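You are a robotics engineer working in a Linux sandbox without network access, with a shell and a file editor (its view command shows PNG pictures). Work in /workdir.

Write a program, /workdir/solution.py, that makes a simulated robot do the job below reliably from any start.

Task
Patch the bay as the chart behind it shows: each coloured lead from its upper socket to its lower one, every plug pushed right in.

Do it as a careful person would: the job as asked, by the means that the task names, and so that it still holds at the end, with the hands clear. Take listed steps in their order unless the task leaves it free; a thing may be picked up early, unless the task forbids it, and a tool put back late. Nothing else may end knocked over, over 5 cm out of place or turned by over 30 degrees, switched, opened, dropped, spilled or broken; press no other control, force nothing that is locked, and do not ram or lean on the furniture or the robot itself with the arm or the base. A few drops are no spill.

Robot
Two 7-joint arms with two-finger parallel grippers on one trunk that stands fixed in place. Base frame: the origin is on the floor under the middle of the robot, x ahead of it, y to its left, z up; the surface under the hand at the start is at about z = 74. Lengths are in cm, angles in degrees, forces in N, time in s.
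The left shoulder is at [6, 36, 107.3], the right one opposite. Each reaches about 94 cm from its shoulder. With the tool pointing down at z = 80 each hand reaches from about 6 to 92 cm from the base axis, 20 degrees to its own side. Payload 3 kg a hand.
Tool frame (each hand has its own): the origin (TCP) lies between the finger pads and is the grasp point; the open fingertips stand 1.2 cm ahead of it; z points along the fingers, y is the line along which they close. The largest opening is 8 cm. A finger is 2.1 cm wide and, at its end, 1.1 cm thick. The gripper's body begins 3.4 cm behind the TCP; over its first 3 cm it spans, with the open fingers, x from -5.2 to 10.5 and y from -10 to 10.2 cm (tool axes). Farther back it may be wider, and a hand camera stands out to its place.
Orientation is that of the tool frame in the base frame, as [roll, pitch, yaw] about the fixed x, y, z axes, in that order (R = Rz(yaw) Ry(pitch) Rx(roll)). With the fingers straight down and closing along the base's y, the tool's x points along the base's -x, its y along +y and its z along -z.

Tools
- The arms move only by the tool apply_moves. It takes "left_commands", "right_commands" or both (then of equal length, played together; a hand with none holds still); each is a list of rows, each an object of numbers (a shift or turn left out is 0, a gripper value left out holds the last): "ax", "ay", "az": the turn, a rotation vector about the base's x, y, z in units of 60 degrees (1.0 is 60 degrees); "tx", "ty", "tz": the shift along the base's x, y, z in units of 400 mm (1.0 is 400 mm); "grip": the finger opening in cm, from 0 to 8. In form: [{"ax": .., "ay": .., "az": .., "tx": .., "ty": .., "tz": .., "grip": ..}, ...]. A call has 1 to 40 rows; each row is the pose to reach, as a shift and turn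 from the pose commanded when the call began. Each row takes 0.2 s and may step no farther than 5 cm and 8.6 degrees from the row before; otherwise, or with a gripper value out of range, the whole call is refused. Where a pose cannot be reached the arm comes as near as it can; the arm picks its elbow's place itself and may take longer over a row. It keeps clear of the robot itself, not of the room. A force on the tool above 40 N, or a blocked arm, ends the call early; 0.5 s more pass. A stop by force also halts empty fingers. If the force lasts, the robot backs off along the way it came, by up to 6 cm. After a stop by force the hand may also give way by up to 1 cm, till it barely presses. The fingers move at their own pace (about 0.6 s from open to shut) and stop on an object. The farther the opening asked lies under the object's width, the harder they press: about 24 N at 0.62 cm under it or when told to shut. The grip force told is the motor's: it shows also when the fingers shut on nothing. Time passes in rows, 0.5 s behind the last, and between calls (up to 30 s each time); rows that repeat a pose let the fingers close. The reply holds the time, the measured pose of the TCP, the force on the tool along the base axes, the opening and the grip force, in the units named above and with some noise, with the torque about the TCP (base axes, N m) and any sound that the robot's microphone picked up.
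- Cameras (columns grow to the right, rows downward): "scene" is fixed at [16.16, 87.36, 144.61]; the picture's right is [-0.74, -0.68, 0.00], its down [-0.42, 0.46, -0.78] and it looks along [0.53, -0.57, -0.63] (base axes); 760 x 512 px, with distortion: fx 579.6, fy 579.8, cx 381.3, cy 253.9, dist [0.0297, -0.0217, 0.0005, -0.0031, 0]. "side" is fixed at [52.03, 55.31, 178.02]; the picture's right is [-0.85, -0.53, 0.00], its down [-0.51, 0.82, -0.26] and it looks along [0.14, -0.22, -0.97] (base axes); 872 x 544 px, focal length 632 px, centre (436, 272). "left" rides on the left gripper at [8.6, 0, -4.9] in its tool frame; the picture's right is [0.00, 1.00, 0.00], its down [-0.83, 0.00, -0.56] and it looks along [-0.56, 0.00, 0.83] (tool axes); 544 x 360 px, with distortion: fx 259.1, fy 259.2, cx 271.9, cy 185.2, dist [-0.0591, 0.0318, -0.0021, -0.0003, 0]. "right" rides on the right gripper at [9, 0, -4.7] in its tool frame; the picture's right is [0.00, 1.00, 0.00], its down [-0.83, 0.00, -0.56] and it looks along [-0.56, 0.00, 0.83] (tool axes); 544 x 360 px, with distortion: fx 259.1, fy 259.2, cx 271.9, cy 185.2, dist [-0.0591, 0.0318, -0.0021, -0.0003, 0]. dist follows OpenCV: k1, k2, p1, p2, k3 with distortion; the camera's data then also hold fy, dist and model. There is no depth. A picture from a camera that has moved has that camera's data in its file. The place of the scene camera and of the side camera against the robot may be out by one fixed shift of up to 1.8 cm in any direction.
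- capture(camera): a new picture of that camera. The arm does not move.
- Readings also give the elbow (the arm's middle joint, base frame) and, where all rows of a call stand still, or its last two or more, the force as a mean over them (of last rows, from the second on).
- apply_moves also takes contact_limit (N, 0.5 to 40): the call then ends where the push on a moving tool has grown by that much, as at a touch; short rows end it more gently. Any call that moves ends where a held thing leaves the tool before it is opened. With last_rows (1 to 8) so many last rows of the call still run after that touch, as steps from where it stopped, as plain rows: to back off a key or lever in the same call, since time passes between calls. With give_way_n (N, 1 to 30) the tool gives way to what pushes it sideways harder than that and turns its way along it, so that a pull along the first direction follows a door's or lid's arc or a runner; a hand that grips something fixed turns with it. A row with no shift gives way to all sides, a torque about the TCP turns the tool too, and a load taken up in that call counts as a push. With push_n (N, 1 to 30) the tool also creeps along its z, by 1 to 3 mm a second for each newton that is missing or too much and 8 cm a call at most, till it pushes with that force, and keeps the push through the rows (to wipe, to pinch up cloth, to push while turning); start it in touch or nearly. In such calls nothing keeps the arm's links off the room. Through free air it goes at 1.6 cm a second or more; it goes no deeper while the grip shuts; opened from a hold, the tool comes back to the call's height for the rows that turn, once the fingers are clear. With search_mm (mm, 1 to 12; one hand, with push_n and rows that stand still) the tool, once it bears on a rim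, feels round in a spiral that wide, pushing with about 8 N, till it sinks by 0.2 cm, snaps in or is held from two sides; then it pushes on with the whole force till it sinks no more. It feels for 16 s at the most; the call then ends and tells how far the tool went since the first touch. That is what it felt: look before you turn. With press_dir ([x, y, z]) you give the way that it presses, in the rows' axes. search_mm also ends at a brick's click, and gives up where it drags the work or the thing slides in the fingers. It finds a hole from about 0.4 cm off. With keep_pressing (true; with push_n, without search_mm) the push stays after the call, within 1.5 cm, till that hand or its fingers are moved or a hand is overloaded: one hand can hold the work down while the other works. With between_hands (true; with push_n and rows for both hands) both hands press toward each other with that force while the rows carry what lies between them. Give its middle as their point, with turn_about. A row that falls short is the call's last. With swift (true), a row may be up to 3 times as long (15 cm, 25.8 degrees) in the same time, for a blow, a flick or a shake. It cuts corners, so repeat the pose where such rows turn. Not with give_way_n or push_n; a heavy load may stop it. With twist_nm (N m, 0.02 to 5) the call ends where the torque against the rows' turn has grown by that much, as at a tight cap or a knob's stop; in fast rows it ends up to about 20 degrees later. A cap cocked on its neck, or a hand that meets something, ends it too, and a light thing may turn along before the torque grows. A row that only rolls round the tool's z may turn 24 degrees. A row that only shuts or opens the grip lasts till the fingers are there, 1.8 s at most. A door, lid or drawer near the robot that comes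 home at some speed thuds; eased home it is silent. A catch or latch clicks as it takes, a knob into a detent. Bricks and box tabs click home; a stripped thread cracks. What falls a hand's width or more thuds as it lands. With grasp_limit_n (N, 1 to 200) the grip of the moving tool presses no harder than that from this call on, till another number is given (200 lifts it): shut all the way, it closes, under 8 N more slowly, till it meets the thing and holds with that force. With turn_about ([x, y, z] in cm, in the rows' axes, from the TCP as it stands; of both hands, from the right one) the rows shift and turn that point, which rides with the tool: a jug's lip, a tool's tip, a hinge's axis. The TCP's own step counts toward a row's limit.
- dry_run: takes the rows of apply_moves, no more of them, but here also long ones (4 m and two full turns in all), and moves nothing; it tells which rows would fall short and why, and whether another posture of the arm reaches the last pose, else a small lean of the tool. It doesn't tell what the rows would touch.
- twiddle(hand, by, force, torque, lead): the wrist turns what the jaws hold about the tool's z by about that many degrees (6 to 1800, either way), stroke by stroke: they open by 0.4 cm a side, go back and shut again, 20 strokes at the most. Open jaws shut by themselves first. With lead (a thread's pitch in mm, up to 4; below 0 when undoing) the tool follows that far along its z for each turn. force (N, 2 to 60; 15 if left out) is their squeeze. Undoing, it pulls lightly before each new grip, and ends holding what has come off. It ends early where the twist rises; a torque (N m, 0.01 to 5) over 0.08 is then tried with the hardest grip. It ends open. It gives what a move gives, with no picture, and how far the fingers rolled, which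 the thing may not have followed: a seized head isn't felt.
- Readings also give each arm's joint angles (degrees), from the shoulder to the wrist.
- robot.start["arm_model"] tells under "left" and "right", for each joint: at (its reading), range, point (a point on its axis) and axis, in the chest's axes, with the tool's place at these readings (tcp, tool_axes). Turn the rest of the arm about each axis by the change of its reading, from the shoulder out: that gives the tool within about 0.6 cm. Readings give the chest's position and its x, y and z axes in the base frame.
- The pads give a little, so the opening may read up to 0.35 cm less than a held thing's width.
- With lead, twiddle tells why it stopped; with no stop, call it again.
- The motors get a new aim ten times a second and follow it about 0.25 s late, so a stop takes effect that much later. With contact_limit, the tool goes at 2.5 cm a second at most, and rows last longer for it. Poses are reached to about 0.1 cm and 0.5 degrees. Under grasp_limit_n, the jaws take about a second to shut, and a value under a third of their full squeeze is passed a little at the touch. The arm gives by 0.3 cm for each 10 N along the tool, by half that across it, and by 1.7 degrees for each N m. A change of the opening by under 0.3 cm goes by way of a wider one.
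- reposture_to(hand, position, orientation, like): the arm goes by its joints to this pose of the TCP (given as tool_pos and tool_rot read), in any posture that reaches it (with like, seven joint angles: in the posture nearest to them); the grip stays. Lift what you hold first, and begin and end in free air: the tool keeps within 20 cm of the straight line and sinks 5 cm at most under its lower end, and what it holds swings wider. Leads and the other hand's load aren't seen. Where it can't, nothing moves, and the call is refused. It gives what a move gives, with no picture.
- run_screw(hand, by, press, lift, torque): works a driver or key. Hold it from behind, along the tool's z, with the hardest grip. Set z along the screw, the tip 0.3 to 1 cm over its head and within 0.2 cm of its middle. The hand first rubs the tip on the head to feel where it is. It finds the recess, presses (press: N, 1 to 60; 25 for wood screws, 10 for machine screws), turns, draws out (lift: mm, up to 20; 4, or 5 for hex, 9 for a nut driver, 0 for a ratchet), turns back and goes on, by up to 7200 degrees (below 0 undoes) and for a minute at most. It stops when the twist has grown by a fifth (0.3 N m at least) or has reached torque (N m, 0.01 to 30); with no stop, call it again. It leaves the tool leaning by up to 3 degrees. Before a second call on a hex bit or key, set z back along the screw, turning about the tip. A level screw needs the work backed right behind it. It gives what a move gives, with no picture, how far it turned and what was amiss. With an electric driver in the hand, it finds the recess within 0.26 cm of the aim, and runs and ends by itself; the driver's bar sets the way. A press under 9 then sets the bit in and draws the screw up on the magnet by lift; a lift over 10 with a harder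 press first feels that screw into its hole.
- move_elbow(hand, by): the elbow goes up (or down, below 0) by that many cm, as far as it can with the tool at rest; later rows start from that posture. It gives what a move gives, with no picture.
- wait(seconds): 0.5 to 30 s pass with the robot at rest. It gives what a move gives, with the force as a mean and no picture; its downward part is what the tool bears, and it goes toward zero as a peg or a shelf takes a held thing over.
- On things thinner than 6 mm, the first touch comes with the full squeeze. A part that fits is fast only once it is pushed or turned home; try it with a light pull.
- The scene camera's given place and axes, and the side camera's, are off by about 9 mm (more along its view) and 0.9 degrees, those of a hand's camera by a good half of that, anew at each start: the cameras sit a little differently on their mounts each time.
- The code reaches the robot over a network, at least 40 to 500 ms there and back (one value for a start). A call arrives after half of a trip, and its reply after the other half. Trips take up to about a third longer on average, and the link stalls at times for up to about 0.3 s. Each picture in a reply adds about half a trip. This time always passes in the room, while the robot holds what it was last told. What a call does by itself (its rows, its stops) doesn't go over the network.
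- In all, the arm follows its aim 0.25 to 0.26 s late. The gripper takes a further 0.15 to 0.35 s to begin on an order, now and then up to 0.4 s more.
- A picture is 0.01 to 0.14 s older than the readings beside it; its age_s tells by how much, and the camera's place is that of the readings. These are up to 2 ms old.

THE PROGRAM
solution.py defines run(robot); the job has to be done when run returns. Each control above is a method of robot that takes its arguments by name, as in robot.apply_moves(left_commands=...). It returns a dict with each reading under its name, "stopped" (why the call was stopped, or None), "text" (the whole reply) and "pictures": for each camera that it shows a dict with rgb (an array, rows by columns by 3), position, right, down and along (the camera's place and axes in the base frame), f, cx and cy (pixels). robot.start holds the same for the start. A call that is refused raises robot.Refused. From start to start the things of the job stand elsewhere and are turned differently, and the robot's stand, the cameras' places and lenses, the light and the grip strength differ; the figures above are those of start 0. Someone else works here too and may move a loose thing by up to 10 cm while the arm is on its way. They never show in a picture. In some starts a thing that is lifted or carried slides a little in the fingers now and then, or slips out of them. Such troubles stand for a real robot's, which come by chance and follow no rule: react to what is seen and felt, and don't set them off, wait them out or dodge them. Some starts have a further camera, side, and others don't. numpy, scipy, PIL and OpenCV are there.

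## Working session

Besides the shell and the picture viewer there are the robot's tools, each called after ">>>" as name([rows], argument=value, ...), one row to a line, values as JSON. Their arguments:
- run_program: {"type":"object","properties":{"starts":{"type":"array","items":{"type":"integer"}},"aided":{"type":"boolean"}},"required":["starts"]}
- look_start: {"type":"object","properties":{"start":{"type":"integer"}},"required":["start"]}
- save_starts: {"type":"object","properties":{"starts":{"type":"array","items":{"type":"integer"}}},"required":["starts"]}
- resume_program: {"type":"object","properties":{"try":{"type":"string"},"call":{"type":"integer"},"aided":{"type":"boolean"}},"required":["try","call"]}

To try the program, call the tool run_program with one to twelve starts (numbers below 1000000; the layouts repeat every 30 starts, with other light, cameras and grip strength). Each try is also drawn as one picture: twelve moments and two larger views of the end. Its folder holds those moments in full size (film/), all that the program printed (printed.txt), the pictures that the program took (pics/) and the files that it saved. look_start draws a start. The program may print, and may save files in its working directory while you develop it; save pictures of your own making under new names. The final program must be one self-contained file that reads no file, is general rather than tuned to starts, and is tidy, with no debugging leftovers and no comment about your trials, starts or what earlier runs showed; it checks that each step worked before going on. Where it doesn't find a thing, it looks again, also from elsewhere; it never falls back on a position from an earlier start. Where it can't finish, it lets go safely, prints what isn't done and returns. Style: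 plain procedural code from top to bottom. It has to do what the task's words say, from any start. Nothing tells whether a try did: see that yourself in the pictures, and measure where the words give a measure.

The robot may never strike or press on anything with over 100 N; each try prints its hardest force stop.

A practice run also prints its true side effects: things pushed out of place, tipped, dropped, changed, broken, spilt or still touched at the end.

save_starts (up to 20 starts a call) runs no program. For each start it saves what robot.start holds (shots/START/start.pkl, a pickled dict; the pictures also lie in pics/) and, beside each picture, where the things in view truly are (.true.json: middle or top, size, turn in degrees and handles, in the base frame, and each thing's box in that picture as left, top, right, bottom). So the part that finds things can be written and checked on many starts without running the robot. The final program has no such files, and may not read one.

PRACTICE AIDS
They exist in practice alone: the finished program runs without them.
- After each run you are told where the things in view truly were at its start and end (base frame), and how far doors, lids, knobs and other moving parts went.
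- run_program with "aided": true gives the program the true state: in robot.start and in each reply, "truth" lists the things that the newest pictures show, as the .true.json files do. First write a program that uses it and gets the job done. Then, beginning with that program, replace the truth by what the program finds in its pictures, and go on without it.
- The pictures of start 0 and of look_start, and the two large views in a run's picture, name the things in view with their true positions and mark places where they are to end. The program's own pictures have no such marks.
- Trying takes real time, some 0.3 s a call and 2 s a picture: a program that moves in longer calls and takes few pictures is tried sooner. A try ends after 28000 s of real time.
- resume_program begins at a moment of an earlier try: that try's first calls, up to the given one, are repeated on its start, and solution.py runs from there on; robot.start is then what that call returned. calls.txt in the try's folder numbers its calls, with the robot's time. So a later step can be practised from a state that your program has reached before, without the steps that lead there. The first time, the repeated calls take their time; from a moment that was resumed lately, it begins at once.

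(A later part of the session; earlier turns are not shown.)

```bash
cd /workdir; sed -n 420,1000p tmp/src.py
```

```text
    hue, saturation, _ = cv2.split(cv2.cvtColor(balanced, cv2.COLOR_RGB2HSV))
    own_hue, own_saturation, value = cv2.split(cv2.cvtColor(smooth, cv2.COLOR_RGB2HSV))
    return (np.where(value > 246, own_hue, hue),
            np.where(value > 246, np.minimum(1.6 * np.minimum(saturation, own_saturation), 1), saturation))


def lead_masks(view, palette, distance):
    """For each lead, how much each pixel looks like it. A white lead is told by its brightness."""
    hue, saturation = hue_and_saturation(view['rgb'])
    plain = palette[:, 1] < 0.18
    off = np.array([abs(wrap(hue - h)) + 40 * np.maximum(saturation - s - 0.15, 0) for h, s, _ in palette])
    off[plain] = 360
    per_cm = view['f'] / distance
    bright = cv2.GaussianBlur(view['rgb'].max(2), (0, 0), 0.7)
    ground = cv2.morphologyEx(bright, cv2.MORPH_CLOSE, disc(0.7 * per_cm))
    ground = cv2.morphologyEx(ground, cv2.MORPH_OPEN, disc(2.5 * per_cm)) + 2.0
    excess = (bright - ground) / np.maximum(np.minimum(255 - ground, 0.9 * ground), 15)
    white = np.clip((excess - 0.15) / 0.55, 0, 1) * np.clip((0.24 - saturation) / 0.08, 0, 1)
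    masks = []
    for lead, (_, full, _) in enumerate(palette):
        mine = (off.argmin(0) == lead) & (off[lead] < 28)
        masks.append(white if plain[lead] else np.clip((saturation - 0.1) / (0.75 * full - 0.1), 0, 1) * mine)
    return [mask.astype(np.float32) for mask in masks]


def plug_score(view, mask, plugs, edge):
    """For each plug pose, how much more the mask holds just inside its outline than just outside."""
    middle, axis = plugs[:, :3], direction(plugs[:, 3], plugs[:, 4])
    to_eye = view['position'] - middle
    ahead = (to_eye * axis).sum(1, keepdims=True)
    aside = np.linalg.norm(to_eye - ahead * axis, axis=1, keepdims=True) + 1e-6
    facing = (to_eye - ahead * axis) / aside
    frame = np.stack([axis, facing, np.cross(axis, facing)], 1)

    def mask_at(along, radius, angle):
        local = np.stack([along, radius * np.cos(angle), radius * np.sin(angle)], -1)
        return sample(mask, project(view, middle[:, None] + local @ frame))

    spread = np.tile(np.linspace(-0.8, 0.8, 6), (len(plugs), 1))
    ones = np.ones_like(spread)
    flank = np.arccos(np.minimum(RADIUS / aside, 1)) * ones
    rims = [np.where(end * ahead > BARREL / 2, np.pi + spread * (np.pi - flank), spread * flank) for end in (1, -1)]
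    along, angle = np.hstack([spread, spread, ones, -ones]), np.hstack([flank, -flank] + rims)
    barrel = (mask_at(along * (BARREL / 2 - edge), RADIUS - edge, angle)
              - mask_at(along * (BARREL / 2 + edge), RADIUS + edge, angle))
    along, angle = 0.75 * spread - BARREL / 2 - 1.3, np.pi / 2 * ones
    tail = mask_at(along, 0, angle) - (mask_at(along, 0.6, angle) + mask_at(along, 0.6, -angle)) / 2
    return 0.8 * barrel.mean(1) + 0.2 * tail.mean(1)


def fit_plug(maps, guess, spread):
    """The plug pose near the guess that fits the masks best, lying flat if in doubt, and its score."""
    plug, spread = np.array(guess, float), np.array(spread, float)
    for stage in range(12):
        tries = plug + spread * rng.normal(size=(400 if stage < 2 else 150, 5))
        score = np.mean([plug_score(view, mask, tries, max(0.3 - 0.04 * stage, 0.14)) for view, mask in maps], 0)
        best = tries[np.argsort(0.05 * abs(tries[:, 2] - RADIUS) + 0.002 * abs(tries[:, 4]) - score)[:12]]
        plug, spread = best.mean(0), 0.3 * spread + 0.9 * best.std(0)
    return plug, np.mean([plug_score(view, mask, plug[None], 0.2)[0] for view, mask in maps])


def nearest_maps(job, lead, point):
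    maps = [(view, mask) for view, mask in job.maps[lead] if in_sight(view, project(view, point), 12)]
    return sorted(maps, key=lambda pair: np.linalg.norm(pair[0]['position'] - point))[:3]


def trace_lead(job, lead):
    """Points (x, y, z, radius) along the middle of a lead, where the views agree on it."""
    soft = [cv2.GaussianBlur(mask, (0, 0), 1.8) for _, mask in job.maps[lead]]
    heights = np.arange(0.15, 11, 0.12)
    points = [np.zeros((0, 4))]
    for number, (view, mask) in enumerate(job.maps[lead]):
        thick = cv2.distanceTransform((mask > 0.5).astype(np.uint8), cv2.DIST_L2, 3)
        i, j = np.nonzero((soft[number] > 0.42) & (thick > 1) & (thick == ndimage.maximum_filter(thick, 3)))
        pixels = np.c_[j, i][in_sight(view, np.c_[j, i])][:20000]
        if not len(pixels):
            continue
        j, i = pixels.T
        sight = rays(view, pixels)
        depths = (heights - view['position'][2]) / sight[:, 2:]
        places = view['position'] + depths[..., None] * sight[:, None]
        total, count = 0, 0
        for other, image in zip(job.views[:number] + job.views[number + 1:], soft[:number] + soft[number + 1:]):
            pixels = project(other, places)
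            seen = in_sight(other, pixels)
            total, count = total + seen * sample(image, pixels), count + seen
        agreement = np.minimum(total / np.maximum(count, 1) / soft[number][i, j, None], 1.1)
        best = np.arange(len(i)), (agreement - 0.02 * heights - 0.2 / np.maximum(count, 1)).argmax(1)
        found = np.c_[places[best], (thick[i, j] - 1) * depths[best] / view['f']]
        alone = np.c_[places[:, 0], found[:, 3]][count[:, 0] == 0]
        points += [found[(agreement[best] > 0.7) & (count[:, 0] > 0)], alone]
    points = np.vstack(points)
    points = points[on_map(job, job.table, points[:, :3]) & (beside_bay(points) > 1.8)]
    points = points[np.unique((points[:, :3] / 0.4).round(), axis=0, return_index=True)[1]]
    pieces = connected_components(cdist(points[:, :3], points[:, :3]) < 1.6)[1]
    return points[(np.bincount(pieces)[pieces] >= 10) | (points[:, 3] > 0.45)]


def loose_plugs(job, lead):
    """The poses of a lead's plugs that are in no socket, as far as they show."""
    missing = sum(socket not in job.plugged for socket in sockets_of(job, lead))
    taken = [SOCKETS[socket] - (2, 0, 0) for socket in sockets_of(job, lead) if socket in job.plugged]
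    points = job.traces[lead][job.traces[lead][:, 3] > 0.3, :3]
    guesses, plugs = [], []
    for point in points[np.unique((points[:, :2] / 0.8).round(), axis=0, return_index=True)[1]] if missing else []:
        maps = nearest_maps(job, lead, point)
        fan = np.array([np.r_[point[:2], max(point[2], RADIUS), yaw, 0] for yaw in range(0, 180, 15)])
        scores = sum((plug_score(view, mask, fan, 0.4) for view, mask in maps), np.zeros(len(fan))) / max(len(maps), 1)
        guesses.append((scores.max(), fan[scores.argmax()], maps))
    for likeness, guess, maps in sorted(guesses, key=lambda guess: -guess[0])[:12]:
        if likeness < 0.2 or len(plugs) == missing or any(np.linalg.norm(guess[:3] - other) < 1.4 for other in taken):
            continue
        plug, score = max((fit_plug(maps, guess + (0, 0, 0, flip, 0), (0.35, 0.35, 0.35, 12, 8)) for flip in (0, 180)),
                          key=lambda fit: fit[1])
        LOG('   plug', lead, plug, round(float(likeness), 2), round(float(score), 2))  #DBG
        if score > 0.55 and all(np.linalg.norm(plug[:3] - other) > 1.1 for other in taken):
            plugs.append(np.r_[plug[:3], wrap(plug[3]), plug[4]])
        taken.append(plug[:3])
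    return plugs


def standing_out(job, socket):
    """How far the plug in a socket is seen to stand out."""
    outs = np.arange(0, PIN, 0.1)
    plugs = np.array([np.r_[SOCKETS[socket] - (BARREL / 2 + out, 0, 0), 0, 0] for out in outs])
    maps = nearest_maps(job, lead_of(job, socket), plugs[0, :3])
    scores = sum((plug_score(view, mask, plugs, 0.2) for view, mask in maps), 0 * outs) / max(len(maps), 1)
    if outs[scores.argmax()] > 0.15 or scores.max() < 0.5: LOG('   out', socket, round(outs[scores.argmax()], 1), round(scores.max(), 2), round(scores[0], 2))  #DBG
    return outs[scores.argmax()] if scores.max() > max(0.4, scores[0] + 0.15) else 0


def survey(job):
    """Look over the whole table: where the leads lie, and whether the plugs are still in."""
    withdraw(job)
    stations = STATIONS if job.pose[1] > 0 else STATIONS[::-1]
    wander = rng.uniform(-1, 1, 3) * (2, 3, 1.5) * (job.misses > 0)
    pictures = [look(job, eye + wander * (eye[1] != 0), 0, tilt) for eye, tilt in stations]
    follow_bay(job, pictures[len(pictures) // 2])
    job.views = [placed(picture, job.bay, job.mount) for picture in pictures]
    if job.table is None:
        map_room(job)
    masks = [lead_masks(view, job.palette, 33) for view in job.views]
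    job.maps = [list(zip(job.views, of_lead)) for of_lead in zip(*masks)]
    job.traces = [trace_lead(job, lead) for lead in range(COLUMNS)]
    empty = {socket for view in job.views[1:-1] for socket in open_sockets(view, 0.4)}
    LOG('survey', job.reply['clock'], 'unseen', sorted(set(range(16)) - empty - set(job.plugged)), 'emptied', empty & set(job.plugged), [len(t) for t in job.traces])  #DBG
    job.plugged = {socket: home and standing_out(job, socket) < 0.35
                   for socket, home in job.plugged.items() if socket not in empty}
    job.plugs = [loose_plugs(job, lead) for lead in range(COLUMNS)]


# ---------------------------------------------------------------- planning

def sockets_of(job, lead):
    return job.lower[lead], COLUMNS + lead


def lead_of(job, socket):
    return socket - COLUMNS if socket >= COLUMNS else job.lower.index(socket)


def anchor_of(job, lead):
    """The socket that holds one end of the lead, or None."""
    return next((socket for socket in sockets_of(job, lead) if socket in job.plugged), None)


@functools.cache
def hand_outline():
    """Points on the gripper's body, the camera, the wrist and the fingers, in the tool frame."""
    body = [(side * min(x, 5.2 if abs(y) < 9 else 4), y, -back) for side in (-1, 1)
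            for y in np.linspace(-10.2, 10.2, 17)
            for x, back in ((0, 3.4), (2.5, 3.4), (3.5, 3.7), (4.4, 4.4), (5.2, 5.5), (5.2, 10))]
    camera = [(x, y, -back) for y in (-2, 0, 2) for x, back in ((7, 5), (8.9, 4.4), (10.5, 5.6), (10.5, 10))]
    wrist = [7 * direction(angle) - back * UP for angle in range(0, 360, 30) for back in (14, 22, 30)]
    fingers = [(x, side * y, z) for x in (-1, 1) for side in (-1, 1) for y, z in ((1, 1), (2.6, 1), (4, -1.5))]
    return np.array(body + camera + wrist + fingers, float)


def fits(job, pose):
    """Whether the arm reaches the pose with the hand clear of the room, the bay and the plugs in it."""
    turn = turn_of(pose)
    wrist = about_z(job.bay[3]).apply(pose[:3] - turn.apply(16 * UP)) + job.bay[:3]
    points = pose[:3] + turn.apply(hand_outline())
    if not 25 < np.linalg.norm((wrist - job.shoulder)[:2]) < 78 or not -185 < pose[3] < 135:
        return False
    if points[:, 2].min() < 0 or beside_bay(points).min() < 0.6 or on_map(job, job.blocked, points).any():
        return False
    near = points[points[:, 0] > -BARREL - RELIEF - 0.5]
    return not any(((abs(near[:, 1] - y) < 1.4) & (near[:, 2] < z + 1)).any() for _, y, z in SOCKETS[list(job.plugged)])


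def tip_depth(tilt):
    """How far the fingertips' lowest corner lies under the TCP."""
    return 1.2 * np.cos(np.radians(tilt)) + 1.05 * abs(np.sin(np.radians(tilt)))


def clutter(points, pose, opening):
    """How many of the traced points the fingers would meet on their way down to the pose."""
    along, across, _ = ((points[:, :3] - pose[:3]) @ about_z(pose[3]).as_matrix()).T
    lowest = pose[2] - tip_depth(pose[4])
    top = points[:, 2] + np.where(points[:, 3] > 0.3, RADIUS, 0.1)
    radius = np.clip(points[:, 3], 0.15, RADIUS)
    lean = 1.2 * np.sin(np.radians(pose[4]))
    return int(((abs(along - lean / 2) < 1.1 + lean / 2 + radius) & (abs(across) < opening / 2 + 1.1 + radius)
                & (top > lowest)).sum())


def other_points(job, lead, middle, axis):
    """The traced points about a place, but for those of the lead that lie on the line through it."""
    own = job.traces[lead]
    apart = np.linalg.norm(np.cross((own[:, :3] - middle) * (1, 1, 0.4), axis), axis=1) > 0.9
    points = np.vstack(job.traces[:lead] + job.traces[lead + 1:] + [own[apart]])
    return points[np.linalg.norm(points[:, :2] - middle[:2], axis=1) < 7]


def history(job, pose):
    """The cost of trying again where a grasp was tried before."""
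    return 1.5 * sum(np.linalg.norm((pose - old) * (1, 1, 1, 0.05, 0.05)) < 2 for old in job.tried)


def pose_on(plug, tilt, skew, back, bite):
    """The hand pose that holds a plug back from its middle, with the tips so far under its axis."""
    rise = (tip_depth(tilt) - bite) * direction(plug[3], plug[4] + 90)
    return hand_pose(plug[:3] - back * direction(plug[3], plug[4]) + rise, plug[3] + skew, tilt + plug[4])


def plug_grasp(job, lead, plug, socket):
    """The best way to take a plug for a socket, or None.

    For the lower row the hand must lean well forward to keep its body off the bay.
    """
    lower = socket < COLUMNS
    tilts, back = ((26, 22), 1.1) if lower else ((8, 17, 26), 0.5)
    around = other_points(job, lead, plug[:3], direction(plug[3], plug[4]))
    options = []
    for tilt, skew, bite, opening in itertools.product(tilts, (0, -12, 12, -22, 22), (0.55, 0.3), (3, 2.3)):
        style = tilt, skew, back, bite
        pose = pose_on(plug, *style)
        if (bite > 0.5 or tilt < 20) and (opening > 2.5 or skew == 0) and fits(job, pose):
            cost = 0.02 * (abs(tilt - tilts[0]) + abs(skew)) + 0.3 * (bite < 0.5) + 0.2 * (opening < 2.5)
            cost += 0.7 * clutter(around, pose, opening) + history(job, pose) + 0.1 * max(abs(plug[4]) - 10, 0)
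            options.append(SimpleNamespace(cost=cost, pose=pose, opening=opening, style=style, plug=plug))
    return min(options, key=lambda option: option.cost, default=None)


def cable_grasp(job, lead):
    """The best way to take a lead by its cable near a loose plug, to move it into the open; or None."""
    points, anchor = job.traces[lead], anchor_of(job, lead)
    if not len(points):
        return None
    gaps = cdist(points[:, :3], points[:, :3])

    def lengths_from(place):
        off = np.linalg.norm(points[:, :3] - place, axis=1)
        return off.min() + dijkstra(np.maximum(gaps, 3 * gaps - 2.4), indices=off.argmin())

    if job.plugs[lead]:
        lengths = np.min([lengths_from(plug[:3]) for plug in job.plugs[lead]], 0)
    elif anchor is not None:
        lengths = LEAD - lengths_from(SOCKETS[anchor] - (BARREL / 2, 0, 0))
    else:
        lengths = lengths_from(points[lengths_from(points[0, :3]).argmax(), :3])
    options = []
    for n in np.nonzero((lengths > 2.8) & (lengths < 20) & (points[:, 3] < 0.3))[0][::2]:
        near = gaps[n] < 1.3
        middle = points[near, :3].mean(0)
        offsets = (points[near, :3] - middle) * (1, 1, 0)
        extent, axes = np.linalg.eigh(offsets.T @ offsets)
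        if near.sum() < 5 or extent[1] > 0.12 * extent[2]:
            continue
        axis = axes[:, 2] * (1 if offsets @ axes[:, 2] @ lengths[near] < 0 else -1)
        heading = np.degrees(np.arctan2(axis[1], axis[0]))
< truncated lines 273-278 >
...clutter(around, pose, 2) + history(job, pose)
                plug = np.r_[middle + lengths[n] * axis, heading, 0]
                options.append(SimpleNamespace(cost=cost, pose=pose, opening=2, plug=plug, middle=middle))
    return min(options, key=lambda option: option.cost, default=None)


def crowding(job, leads, middle, yaw, ahead, behind, aside):
    """How much of these leads lies in a rectangle on the table; their plugs count most."""
    points = np.vstack([job.traces[lead] for lead in leads] + [[[99, 99, 0, 0]]])
    along, across, _ = about_z(-yaw).apply(points[:, :3] - middle).T
    inside = (along < ahead) & (along > -behind) & (abs(across) < aside)
    return (inside * np.where(points[:, 3] > 0.3, 0.2, 0.02) * (1 + points[:, 2] / 2)).sum()


def parking(job, lead, plug, pose):
    """The hand pose that lays down, in the open, a plug which lies at plug while the hand is at pose."""
    anchor = anchor_of(job, lead)
    others = [other for other in range(COLUMNS) if other != lead]
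    if anchor is None:
        spots = [(x, y, yaw) for x in (-14, -11, -8) for y in range(-44, 45, 2) for yaw in (-25, 0, 25)]
    else:
        spots = [(x, SOCKETS[anchor, 1] + side * y, side * yaw) for side in (-1, 1)
                 for x, y, yaw in ((-17, 14, 80), (-19, 14, 100), (-19, 11, 95), (-21, 12, 112))]
    options = []
    for x, y, yaw in spots:
        spot, turn = np.array([x, y, RADIUS, yaw, 0]), wrap(yaw - plug[3])
        position = spot[:3] + about_z(turn).apply(pose[:3] - plug[:3])
        goal = hand_pose(np.r_[position[:2], tip_depth(pose[4]) + 0.5], pose[3] + turn, pose[4])
        later = pose_on(spot, 26 if anchor is None else 8, 0, 1, 0.5)
        if fits(job, goal) and all(fits(job, shifted(later, (dx, dy, 0))) for dx in (0, 2) for dy in (-2.5, 2.5)):
            cost = 0.06 * np.linalg.norm(spot[:2] - plug[:2]) + 0.01 * abs(goal[3] - pose[3]) + history(job, later)
            cost += crowding(job, others, spot[:3], yaw, 5, 4, 4)
            if anchor is not None:
                slack = LEAD - np.linalg.norm(plug[:2] - pose[:2]) - np.linalg.norm((goal[:3] - SOCKETS[anchor])[:2])
                cost += max(3 - slack, 0)
            if anchor is None:
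                cost += 0.5 * crowding(job, others, spot[:3], yaw, 5, 14, 6) + 0.01 * abs(yaw)
            options.append((cost, goal))
    return min(options, key=lambda option: option[0], default=(0, None))[1]


def trailing_side(job, lead, plug, socket):
    """To which side (1 left, -1 right) the far plug is laid when this one goes in, and at what cost."""
    partners = [other for other in job.plugs[lead] if other is not plug]
    sides = [1 if (other - plug)[:3] @ direction(plug[3] + 90) > 0 else -1 for other in partners] or [1, -1]
    waiting = [other for other in range(COLUMNS) if other != lead and job.plugs[other]]
    options = []
    for side in sides:
        middle = np.array([-19, SOCKETS[socket, 1] + 12 * side, 0])
        cost = 0.4 * crowding(job, waiting, middle, 90 * side, 8, 8, 4)
        options.append((min(cost, 1.5) + 0.3 * (side * (socket - lead) < 0), side))
    return min(options)


def next_socket(job, wanted):
    """The socket to fill next.

    The hand cannot work under a plug or just left of one, so an upper socket waits for the lower
    ones there. The leads are taken in the order that leaves few of them half done, lays few loops
    over those, and buries few of the plugs still to come.
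    """
    waiting = frozenset(lead_of(job, socket) for socket in wanted if socket < COLUMNS)

    def finished(rest):
        unfilled = {job.lower[lead] for lead in rest}
        return {lead for lead in range(COLUMNS) if lead not in rest and not unfilled & {lead - 1, lead}}

    def awkward(lead):
        grasps = [plug_grasp(job, lead, plug, job.lower[lead]) for plug in job.plugs[lead]]
        return min([grasp.cost for grasp in grasps if grasp] + [3]) + 2 * job.failures[job.lower[lead]]

    def span(lead, done):
        return sorted(SOCKETS[[job.lower[lead], lead if lead in done else job.lower[lead]], 1])

    @functools.cache
    def plan(rest):
        options, done = [], finished(rest)
        spans = [span(lead, done) for lead in range(COLUMNS) if lead not in rest]
        for lead in rest:
            under = [plug[0] > -16 and any(low - 2.5 < plug[1] < high + 2.5 for low, high in spans)
                     for plug in job.plugs[lead]]
            cost = sum(under) + 4 * (any(under) and all(under)) + 0.3 * trouble[lead] * len(rest) / len(waiting)
            cost += 0.5 * (job.lower[lead] - 1 in done)
            after = finished(rest - {lead})
            for half_done in set(range(COLUMNS)) - after - (rest - {lead}):
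                y = SOCKETS[job.lower[half_done], 1]
                cost += 0.3 + sum(0.5 * (low < y < high) + 0.3 * (low <= y <= high)
                                  for low, high in (span(other, after) for other in after - done))
            options.append((cost + plan(rest - {lead})[0], lead))
        return min(options, default=(0, None))

    ready = [COLUMNS + lead_of(job, socket) for socket in reversed(job.plugged)
             if lead_of(job, socket) in finished(waiting) and COLUMNS + lead_of(job, socket) in wanted]
    if ready or not waiting:
        return min(ready or wanted, key=lambda socket: job.failures[socket])
    trouble = {lead: awkward(lead) for lead in waiting}
    return job.lower[plan(waiting)[1]]


# ---------------------------------------------------------------- handling

def hover(job, pose, opening):
    """Bring the open fingers to 4 cm over a pose, slowly where the walls may be near."""
    inner = np.r_[min(pose[0], -7), np.clip(pose[1], -26, 26), 22, pose[3:]]
    over = np.r_[pose[:2], 16, pose[3:]]
    if not move(job, np.r_[job.pose[:3], pose[3:]] if abs(pose[3]) > 40 else job.pose, inner, grip=opening):
        return False
    if np.linalg.norm(over[:2] - inner[:2]) > 0 and not feel(job, over, step=0.5):
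        return False
    return move(job, over, shifted(pose, 4 * UP), step=2)


def take_plug(job, lead, grasp):
    """Look again from close by, and shut the fingers on the barrel; true if it is held."""
    if not hover(job, grasp.pose, grasp.opening):
        return False
    view = placed(capture(job), job.bay, job.mount)
    close = view, lead_masks(view, job.palette, 12)[lead]
    plug, _ = fit_plug([close] + nearest_maps(job, lead, grasp.plug[:3])[:2], grasp.plug, (0.15, 0.15, 0.15, 3, 3))
    score = plug_score(*close, plug[None], 0.2)[0]
    LOG('  close', plug, plug - grasp.plug, round(score, 2))  #DBG
    if score < 0.3:
        return False
    plug[3:] = (plug[3:] + grasp.plug[3:]) / 2
    if abs(plug[2] - RADIUS) < 0.15 and abs(plug[4]) < 3:
        plug[2], plug[4] = RADIUS, 0
    pose = pose_on(plug, *grasp.style)
    if not feel(job, shifted(pose, 1.5 * UP), pose, step=0.3, limit=5) and job.pose[2] > pose[2] + 0.3:
        return False
    if not 1.05 < set_grip(job, 0) < 1.5:
        return False
    job.hold = job.turn.inv().apply(plug[:3] - job.pose[:3]) * (1, 0, 1)
    job.lean = job.pose[4] - plug[4]
    capture(job)  #DBG
    return True


def holding(job):
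    return 1.0 < job.reply['left_opening'] < 1.55


def with_plug_at(job, middle, yaw=0):
    """The hand pose that has the held plug level, with its barrel at this place."""
    pose = hand_pose(middle, yaw, job.lean)
    return shifted(pose, -turn_of(pose).apply(job.hold))


def carry_lead(job, socket, side):
    """Lift a whole lead by its plug, and bring that in front of the socket.

    The far plug is set down first, well back from the bay and to one side, where the hand can
    take it later. The held plug then sinks along a curve that keeps the cable slack.
    """
    start = job.pose
    ready = SOCKETS[socket] - (TIP + 1.3, 0, 0)
    top = np.array([front_edge(job, ready[1] + 17 * side) + 10.5, ready[1] + 17 * side, 32])
    risen = np.r_[np.clip(start[0], top[0], top[0] + 4), np.clip(start[1], -30, 30), 37, start[3:]]
    curve = [np.r_[top[:2] + (ready[:2] - top[:2]) * np.sin(a),
                   ready[2] + (top[2] - ready[2]) * np.cos(a) * (1 - 0.5 * np.sin(2 * a))]
             for a in np.radians([0, 11, 22, 34, 45, 56])]
    if not (carry(job, shifted(start, 8 * UP), risen) and move(job, with_plug_at(job, top + 4 * UP), step=1.2)):
        return False
    for _ in range(SWING): job.robot.capture(camera='scene')  #DBG
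    take_reading(job, job.robot.wait(seconds=3))
    for _ in range(SWING): job.robot.capture(camera='scene')  #DBG
    return (holding(job) and move(job, *[with_plug_at(job, place) for place in curve + [ready + 7 * UP]], step=1.2)
            and feel(job, with_plug_at(job, ready), step=0.5))


def carry_plug(job, socket):
    """Bring the second plug of a lead over the other leads to the front of its socket."""
    start = job.pose
    ready = SOCKETS[socket] - (TIP + 1.3, 0, 0)
    over = with_plug_at(job, np.r_[ready[0] - 2.5, ready[1], 10.5])
    for lift in (4, 7, 10):
        risen = shifted(start, lift * UP)
        if all(fits(job, pose) for pose in np.linspace(risen, over, 8)):
            break
    return (carry(job, risen, over)
            and feel(job, with_plug_at(job, np.r_[ready[:2], 9]), with_plug_at(job, ready), step=0.5))


def start_pin(job, socket):
    """Put the pin into the socket as far as its spring, feeling for the hole if need be; true if in."""
    at_face = with_plug_at(job, SOCKETS[socket] - (TIP, 0, 0))
    capture(job)  #DBG
    feel(job, shifted(at_face, (-0.5, 0, 0)), shifted(at_face, (1.7, 0, 0)), step=0.2, limit=5)
    if holding(job) and job.pose[0] - at_face[0] < 1.3:
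        inward = about_z(job.bay[3]).apply([1.0, 0, 0]).tolist()
        play(job, [row(job)] * 3, push_n=8, press_dir=inward, search_mm=8)
    LOG('  pin', job.pose - at_face)  #DBG
    return holding(job) and job.pose[0] - at_face[0] > 1.1 and np.linalg.norm(job.pose[1:3] - at_face[1:3]) < 1.2


def push_home(job, socket):
    """With the fingers astride the relief, push on the barrel's shoulder; true if the plug is home."""
    behind = np.r_[SOCKETS[socket] + (HOME - 2, 0, 0.65), 0, PUSH_TILT]
    for _ in range(3):
        feel(job, behind)
        if set_grip(job, 0.85) < 1.05:
            break
        set_grip(job, 2.2)
        behind[0] -= 0.8
    for force in (17, 24):
        feel(job, np.r_[HOME + 0.9, behind[1:]], step=0.2, limit=force)
        short, snapped = HOME - job.pose[0], 'snap' in job.reply['text']
        home = job.reply['left_opening'] < 1.1 and -0.35 < short < (0.2 if snapped else 0.1 if force > 20 else -1)
        LOG('  home', socket, round(short, 2), snapped, home)  #DBG
        if home or job.reply['left_opening'] > 1.1:
            break
        move(job, shifted(job.pose, (-0.5, 0, 0)))
    if job.reply['left_opening'] > 1.1:
        set_grip(job, 2.2)
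    move(job, np.r_[HOME - 1.5, job.pose[1:]], step=0.4, grip=2.2)
    return home


def push_again(job, socket):
    pose = np.r_[SOCKETS[socket] + (HOME - 2.5, 0, 0.65), 0, PUSH_TILT]
    if not hover(job, shifted(pose, (0, 0, 10 - pose[2])), 2.2):
        return False
    feel(job, pose)
    return job.pose[2] < pose[2] + 1 and push_home(job, socket)


def put_down(job, lead, plug):
    """Lay what the hand holds in the open and let go; plug is where its plug now is."""
    start = job.pose
    goal = parking(job, lead, plug, start)
    LOG('  park', plug, goal)  #DBG
    if goal is None:
        goal = np.r_[min(start[0], -14), start[1], tip_depth(start[4]) + 0.5, start[3:]]
    far = np.linalg.norm(goal[:2] - start[:2]) if anchor_of(job, lead) is None else 0
    height = max(start[2], np.clip(far, 10, 34))
    drawn = shifted(start, 3 * UP - 3 * direction(plug[3]))
    if not carry(job, shifted(start, UP), drawn, np.r_[drawn[:2], height, start[3:]], np.r_[goal[:2], height, goal[3:]],
                 np.r_[goal[:2], 5, goal[3:]]):
        goal = np.r_[min(job.pose[0], -7), job.pose[1], goal[2], job.pose[3:]]
    feel(job, goal, limit=4)
    set_grip(job, 3)


def move_by_cable(job, lead, grasp):
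    """Look again from close by, take the cable and lay its plug in the open."""
    if not hover(job, grasp.pose, grasp.opening):
        return
    view = placed(capture(job), job.bay, job.mount)
    shifts = np.linspace(-0.8, 0.8, 17)[:, None] * direction(grasp.plug[3] + 90)
    line = grasp.middle + np.linspace(-0.8, 0.8, 9)[:, None] * direction(grasp.plug[3])
    mask = cv2.GaussianBlur(lead_masks(view, job.palette, 12)[lead], (0, 0), 2)
    seen = sample(mask, project(view, shifts[:, None] + line)).mean(1)
    LOG('  close cable', round(float(seen.max()), 2), shifts[seen.argmax()])  #DBG
    if seen.max() > 0.5:
        pose = shifted(grasp.pose, shifts[seen.argmax()])
        feel(job, shifted(pose, 2 * UP), shifted(pose, -0.1 * UP), step=0.25, limit=3)
        if job.pose[2] < pose[2] + 0.5 and 0.12 < set_grip(job, 0) < 0.9:
            put_down(job, lead, grasp.plug)
        set_grip(job, 2.5)


def fill(job, socket):
    """Make one attempt at putting the right plug into a socket; true if it is home."""
    lead = lead_of(job, socket)
    first = anchor_of(job, lead) is None
    grasps = [grasp for grasp in (plug_grasp(job, lead, plug, socket) for plug in job.plugs[lead]) if grasp]
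    for grasp in grasps:
        grasp.extra, grasp.side = trailing_side(job, lead, grasp.plug, socket) if first else (0, 0)
        LOG('  option', vars(grasp))  #DBG
    grasp = min(grasps, key=lambda option: option.cost + option.extra, default=None)
    if grasp is None or grasp.cost > 3:
        by_cable = cable_grasp(job, lead)
        LOG('  cable', by_cable)  #DBG
        if by_cable and by_cable.cost < min(grasp.cost if grasp else np.inf, 9 + 3 * job.failures[socket]):
            job.tried.append(by_cable.pose)
            move_by_cable(job, lead, by_cable)
            return False
    if grasp is None:
        return False
    if not take_plug(job, lead, grasp):
        job.tried.append(grasp.pose)
        set_grip(job, grasp.opening)
        return False
    carried = carry_lead(job, socket, grasp.side) if first else carry_plug(job, socket)
    if not (carried and holding(job) and start_pin(job, socket)):
        if holding(job):
            if job.pose[0] > -7:
                move(job, np.r_[-7, job.pose[1:]], step=0.7)
            put_down(job, lead, np.r_[job.pose[:3] + job.turn.apply(job.hold), job.pose[3], 0])
        set_grip(job, 3)
        return False
    set_grip(job, 2.2)
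    job.plugged[socket] = push_home(job, socket)
    return job.plugged[socket]


def clear_right_arm(job):
    """Take the idle arm back to its own side, out of the left one's way."""
    way = job.shoulder * (1, -1, 1) + (29, -4, 110) - job.reply['right_tool_pos']
    count = int(np.linalg.norm(way) / 4) + 1
    rows = [row(job, way * (n + 1) / count) for n in range(count)]
    take_reading(job, job.robot.apply_moves(right_commands=rows))


def patch(job):
```

```bash
cd /workdir; sed -n 688,700p tmp/src.py; echo ......; sed -n 1000,1050p tmp/src.py; cat tmp/pt.py tmp/build.py tmp/sm.sh tmp/lg.sh tmp/pc.py tmp/off.py; ls runs; nproc; free -g
```

```text
        if near.sum() < 5 or extent[1] > 0.12 * extent[2]:
            continue
        axis = axes[:, 2] * (1 if offsets @ axes[:, 2] @ lengths[near] < 0 else -1)
        heading = np.degrees(np.arctan2(axis[1], axis[0]))
        around = other_points(job, lead, middle, axis)
        for flip, tilt in itertools.product((0, 180), (0, 12, 24)):
            pose = hand_pose(np.r_[middle[:2], max(middle[2] - 0.8, 0.05) + tip_depth(tilt)], heading + flip, tilt)
            if fits(job, pose):
                cost = 3 + 0.15 * lengths[n] + 0.03 * tilt + 0.3 * (flip > 0)
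                cost += 0.7 * clutter(around, pose, 2) + history(job, pose)
                plug = np.r_[middle + lengths[n] * axis, heading, 0]
                options.append(SimpleNamespace(cost=cost, pose=pose, opening=2, plug=plug, middle=middle))
    return min(options, key=lambda option: option.cost, default=None)
......
def patch(job):
    """Fill socket after socket, looking the table over before each; returns what is not done."""
    while True:
        SAVE(job, 'job%03d' % int(job.reply['clock']))  #DBG
        survey(job)
        undone = [socket for socket in range(2 * COLUMNS) if not job.plugged.get(socket)]
        wanted = [socket for socket in undone if job.failures[socket] < 8]
        if not wanted or job.failures.sum() > 40:
            return undone
        if job.failures.sum() > MAXFAIL or job.reply['clock'] > MAXCLOCK: return undone  #DBG
        half_in = [socket for socket in wanted if socket in job.plugged]
        socket = half_in[0] if half_in else next_socket(job, wanted)
        LOG('STEP', job.reply['clock'], 'socket', socket, 'lead', lead_of(job, socket), 'half', half_in)  #DBG
        if half_in:
            done = job.plugged[socket] = push_again(job, socket)
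        else:
            done = fill(job, socket)
        LOG('RESULT', done)  #DBG
        if not done: print('miss', socket, job.reply['clock'])  #DBG
        job.misses = 0 if done else job.misses + 1
        job.failures[socket] += bool(half_in) or not done


def run(robot):
    shoulder = np.add(robot.start['arm_model']['left']['point'][1], robot.start['chest position']) * (1, 1, 0)
    job = SimpleNamespace(robot=robot, shoulder=shoulder, bay=np.zeros(4), mount=np.zeros(6), pose=np.zeros(5),
                          first_view=None, table=None, plugged={}, tried=[], misses=0,
                          failures=np.zeros(2 * COLUMNS, int))
    if STATE: vars(job).update(pickle.loads(STATE)); take_reading(job, robot.start); print(patch(job)); return  #DBG
    take_reading(job, robot.start)
    clear_right_arm(job)
    if not find_bay(job):
        print('Not done: the bay was not found, so nothing is patched.')
        return
    if not read_chart(job):
        print('Not done: the chart could not be read, so nothing is patched.')
        return
    undone = patch(job)
    for socket in undone:
        print(f'Not done: the {"lower" if socket < COLUMNS else "upper"} socket {socket % COLUMNS + 1} '
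              'from the left has no plug pushed right in.')
    if not undone:
        print('The bay is patched as the chart shows.')
STATE = None; SWING = 0; MAXFAIL = 7; MAXCLOCK = 1500  #DBG
s=open('/workdir/tmp/src.py').read()
def rep(a,b):
    global s
    assert s.count(a)==1,(s.count(a),a)
    s=s.replace(a,b)
def repdef(name,new):
    global s
    i=s.index('def '+name+'(');j=s.index('\n\n\n',i)
    s=s[:i]+new.strip('\n')+s[j:]
def done():
    open('/workdir/tmp/src.py','w').write(s)
import sys,pickle,zlib,base64
s=open('/workdir/tmp/src.py').read()
if sys.argv[1:]==['final']:
    s=''.join(l for l in s.splitlines(True) if '#DBG' not in l)
elif sys.argv[1:]:
    s+='import zlib,base64\nSTATE=zlib.decompress(base64.b64decode(%r))\n'%base64.b64encode(zlib.compress(open('/workdir/'+sys.argv[1],'rb').read()))
open('/workdir/solution.py','w').write(s)
#!/bin/bash
# one line per step
python3 - "$@" <<'P'
import sys,re
for run in sys.argv[1:]:
    print('==',run);cur=''
    for l in open(f'/workdir/runs/{run}/log.txt'):
        l=re.sub(r' +',' ',l.strip()).replace('[ ','[').replace(' ]',']')
        if l.startswith('STEP'): p=l.split();cur=f'{p[1]} s{p[3]} l{p[5]}'+(' half' if p[-1]!='[]' else '')
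        elif l.startswith('close cable'): cur+=' CC'+l.split()[2]
        elif l.startswith('close'): p=re.findall(r'-?\d+\.?\d*',l);cur+=f' at({float(p[0]):.0f},{float(p[1]):.0f},{float(p[2]):.1f},{float(p[3]):.0f},{float(p[4]):.0f}) {p[-1]}'
        elif l.startswith('cable'): cur+=' cable'+(' None' if 'None' in l else '')
        elif l.startswith('park'): cur+=' park'
        elif l.startswith('pin'): p=re.findall(r'-?\d+\.?\d*',l);cur+=f' pin({p[0]},{p[1]},{p[2]})'
        elif l.startswith('home'): p=l.split();cur+=f' home {p[2]}'+('s' if p[3]=='True' else '')
        elif 'start_pin fill' in l: cur+=' SEARCH'
        elif l.startswith('short of'): cur+=' SHORT'
        elif 'stopped' in l and not ('cl17' in l or "limit': 17" in l or "limit': 24" in l): cur+=' STOP@'+l.split()[0]
        elif l.startswith('RESULT'): print(cur,'' if 'True' in l else '  <<<<<')
        if re.match(r'\d',l) and 'pop' in l: cur+=' POP'
P
#!/bin/bash
# lg.sh run t0 t1 : compact log between clock times
python3 - "$@" <<'P'
import sys,re
run,t0,t1=sys.argv[1],float(sys.argv[2]),float(sys.argv[3]);t=0
for l in open(f'/workdir/runs/{run}/log.txt'):
    m=re.match(r'(?:  |survey |STEP )(\d+\.\d)',l)
    if m:t=float(m.group(1))
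    if t0<=t<=t1 and ' look ' not in l:
        l=re.sub(r"'press_dir': \[[^]]*\],?",'',l);l=re.sub(r'np.float64\(([-\d.]{1,5})\d*\)',r'\1',l)
        l=re.sub(r'(\.\d\d)\d+',r'\1',l).replace("'contact_limit': ",'cl').replace('array','').replace("'",'')
        l=re.sub(r'stopped in row \d+ \(left hand\): the force on the tool changed.*','TOUCH',l)
        l=re.sub(r' +',' ',l)
        print(l.rstrip()[:200])
P
# pc.py run t0 t1 [cols] [width] [crop]: the non-survey left pictures taken between two times
import sys,re,glob,cv2,numpy as np,json,os
run=sys.argv[1];t0,t1=float(sys.argv[2]),float(sys.argv[3])
cols=int(sys.argv[4]) if len(sys.argv)>4 else 3;W=int(sys.argv[5]) if len(sys.argv)>5 else 544
d=f'/workdir/runs/{run}'
calls={int(l.split()[0]):(float(l.split()[1]),l.split()[3]) for l in open(d+'/calls.txt')}
pics=sorted(glob.glob(d+'/pics/*_left.png'),key=lambda f:int(os.path.basename(f).split('_')[0]))[1:]
caps=[t for n,(t,k) in sorted(calls.items()) if k=='capture'][-len(pics):]
ims=[]
for t,f in zip(caps,pics):
    if t0<=t<=t1 and json.load(open(f[:-3]+'json'))['position'][2]<100:
        im=cv2.imread(f)
        if len(sys.argv)>6: x0,y0,x1,y1=map(int,sys.argv[6].split(','));im=im[y0:y1,x0:x1]
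        im=cv2.resize(im,(W,W*im.shape[0]//im.shape[1]),interpolation=cv2.INTER_AREA if W<im.shape[1] else cv2.INTER_CUBIC)
        cv2.putText(im,f'{t} {os.path.basename(f)[:-9]}',(3,14),0,0.5,(0,255,255),1);ims.append(im)
while len(ims)%cols: ims.append(ims[0]*0)
cv2.imwrite('/workdir/tmp/v.png',np.vstack([np.hstack(ims[i:i+cols]) for i in range(0,len(ims),cols)]))
# offline helpers: rebuild a survey from a run's pictures
import sys,glob,os,json,pickle,re,numpy as np,cv2
sys.path.insert(0,'/workdir/tmp')
from types import SimpleNamespace
from data import load,sheet
import src
from src import *
src.LOG=lambda *a:None
def surveys(run):
    d=f'/workdir/runs/{run}'
    calls={int(l.split()[0]):(float(l.split()[1]),l.split()[3]) for l in open(d+'/calls.txt')}
    pics=sorted(glob.glob(d+'/pics/*_left.png'),key=lambda f:int(os.path.basename(f).split('_')[0]))[1:]
    caps=[t for n,(t,k) in sorted(calls.items()) if k=='capture'][-len(pics):]
    T=[float(l.split()[1]) for l in open(d+'/log.txt') if l.startswith('survey')]
    J=sorted(glob.glob(d+'/job*.pkl'),key=lambda f:int(re.findall(r'job(\d+)',f)[0]))
    out=[]
    for t,j in zip(T,J):
        k=max(i for i,c in enumerate(caps) if c<=t+0.6)
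        fs=pics[k-4:k+1]
        fs.sort(key=lambda f:-json.load(open(f[:-3]+'json'))['position'][1])
        out.append((t,j,fs))
    return out
def state(run,t):
    t,j,fs=min(surveys(run),key=lambda s:abs(s[0]-t))
    job=SimpleNamespace(**pickle.load(open(j,'rb')))
    job.pictures=[load(f) for f in fs]
    job.views=[placed(p,job.bay,job.mount) for p in job.pictures]
    return job
COL=np.array([(255,0,0),(255,140,0),(255,255,0),(0,200,0),(40,90,255),(150,0,220),(255,255,255),(255,150,200)])
def topmap(job,s=7):
    im=np.full((42*s,110*s,3),40,np.uint8)
    def px(p): return (int((p[1]+55)*s),int((p[0]+34)*s))
    g=np.stack(np.meshgrid(np.arange(42*s)/s-34,np.arange(110*s)/s-55,indexing='ij'),-1)
    g=np.dstack([g,0*g[...,0]])
    im[on_map(job,job.table,g)]=75; im[on_map(job,job.blocked,g)]//=2
    for l,t in enumerate(job.traces):
        for p in t: cv2.circle(im,px(p),1 if p[3]<0.3 else 2,COL[l].tolist(),-1)
    for l,ps in enumerate(getattr(job,'plugs',[])):
        for p in ps: cv2.arrowedLine(im,px(p),px(p[:3]+4.3*direction(p[3])),(0,255,255),1)
    return im
003_start0
004_start0
005_start6
006_start0
007_start0
008_start0
009_start0
010_start0
010_start12
010_start14
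010_start19
010_start21
010_start23
010_start26
010_start3
011_start0
012_start0
013_start0
014_start0
014_start3
015_start0
015_start12
015_start14
015_start19
015_start21
015_start26
2
               total        used        free      shared  buff/cache   available
Mem:               3           0           3           0           0           3
Swap:              0           0           0
```

```bash
cd /workdir; tmp/sm.sh 015_start19 015_start26 2>&1 | cut -c1-260
```

```text
== 015_start19
41.6 s4 l7 at(-9,10,0.7,-0,0) 0.95 pin(1.57,0.04,-0.03) home 0.12s 
129.0 s0 l1 at(-5,-21,0.7,-15,0) 0.94 STOP@196.3 pin(1.45,-0.05,-0.06) home 0.05s 
221.9 s1 l3 at(-9,-14,0.7,-9,-0) 0.95 STOP@288.1 pin(1.42,0.02,-0.05) home 0.07s 
314.4 s9 l1 at(-21,2,0.7,-110,0) 0.91 STOP@339.7 STOP@356.9 SEARCH pin(1.09,0.05,0.16) park   <<<<<
397.3 s9 l1 at(-21,2,0.9,-121,-0) 0.91 STOP@436.6 SEARCH pin(0.84,0.01,0.43) park   <<<<<
478.2 s9 l1 at(-21,2,0.8,-112,0) 0.9 STOP@518.9 SEARCH pin(1.02,-0.04,0.24) park   <<<<<
560.0 s9 l1 at(-21,3,0.8,-112,-0) 0.89 STOP@599.0 SEARCH pin(1.15,0.02,0.29) home -0.95 home -0.91   <<<<<
634.4 s9 l1 cable CC0.9 park STOP@666.0   <<<<<
692.7 s9 l1 cable CC0.94 STOP@712.8 park   <<<<<
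746.5 s9 l1 at(-12,9,1.0,19,1) 0.93 STOP@777.8 SEARCH pin(1.05,-0.05,-0.48) park STOP@801.5   <<<<<
821.8 s9 l1 at(-20,3,0.8,-94,-0) 0.87 STOP@859.8 SEARCH pin(1.14,-0.03,0.43) home -0.95 home -0.86   <<<<<
== 015_start26
36.1 s4 l7 at(-8,11,0.7,-1,1) 0.96 pin(1.58,0.08,0.02) home 0.06s 
116.6 s0 l1 at(-8,-19,0.7,-1,0) 0.96 pin(1.72,0.05,-0.02) home 0.04s 
199.4 s1 l3 at(-8,-11,0.7,-1,0) 0.94 STOP@256.1 pin(1.34,0.01,-0.01) home 0.2s home 0.05 
282.0 s9 l1 at(-20,2,1.0,-108,0) 0.92 STOP@318.9 SEARCH pin(1.28,0.11,0.13) home 0.05s 
346.6 s3 l2 at(-8,2,0.7,-2,0) 0.92 pin(1.74,0.06,-0.08) home 0.05s 
428.5 s2 l0 at(-8,19,0.7,-2,0) 0.95 pin(1.53,0.07,0.) home 0.06s 
508.3 s8 l0 at(-18,21,0.8,93,-0) 0.93 pin(1.68,0.09,-0.02) home 0.03s 
567.6 s10 l2 at(-20,16,0.8,109,-0) 0.93 STOP@585.7   <<<<<
601.7 s11 l3 at(-19,-6,1.0,-110,-0) 0.9 STOP@635.5 SEARCH pin(1.96,0.13,0.04) home 0.98 home 0.05s 
671.7 s10 l2 cable SHORT   <<<<<
695.9 s10 l2 cable at(-17,13,1.1,120,-11) 0.84 STOP@714.5   <<<<<
730.6 s10 l2 cable at(-17,13,1.0,125,-9) 0.95 STOP@752.3   <<<<<
768.5 s10 l2 cable at(-17,13,1.1,122,-12) 0.93 STOP@786.8   <<<<<
802.7 s10 l2 cable at(-17,13,1.1,124,-8) 0.92 STOP@822.4   <<<<<
837.8 s10 l2 cable at(-17,13,1.1,124,-10) 0.93 STOP@855.9   <<<<<
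871.6 s10 l2 cable CC0.98 STOP@887.6 park   <<<<<
```

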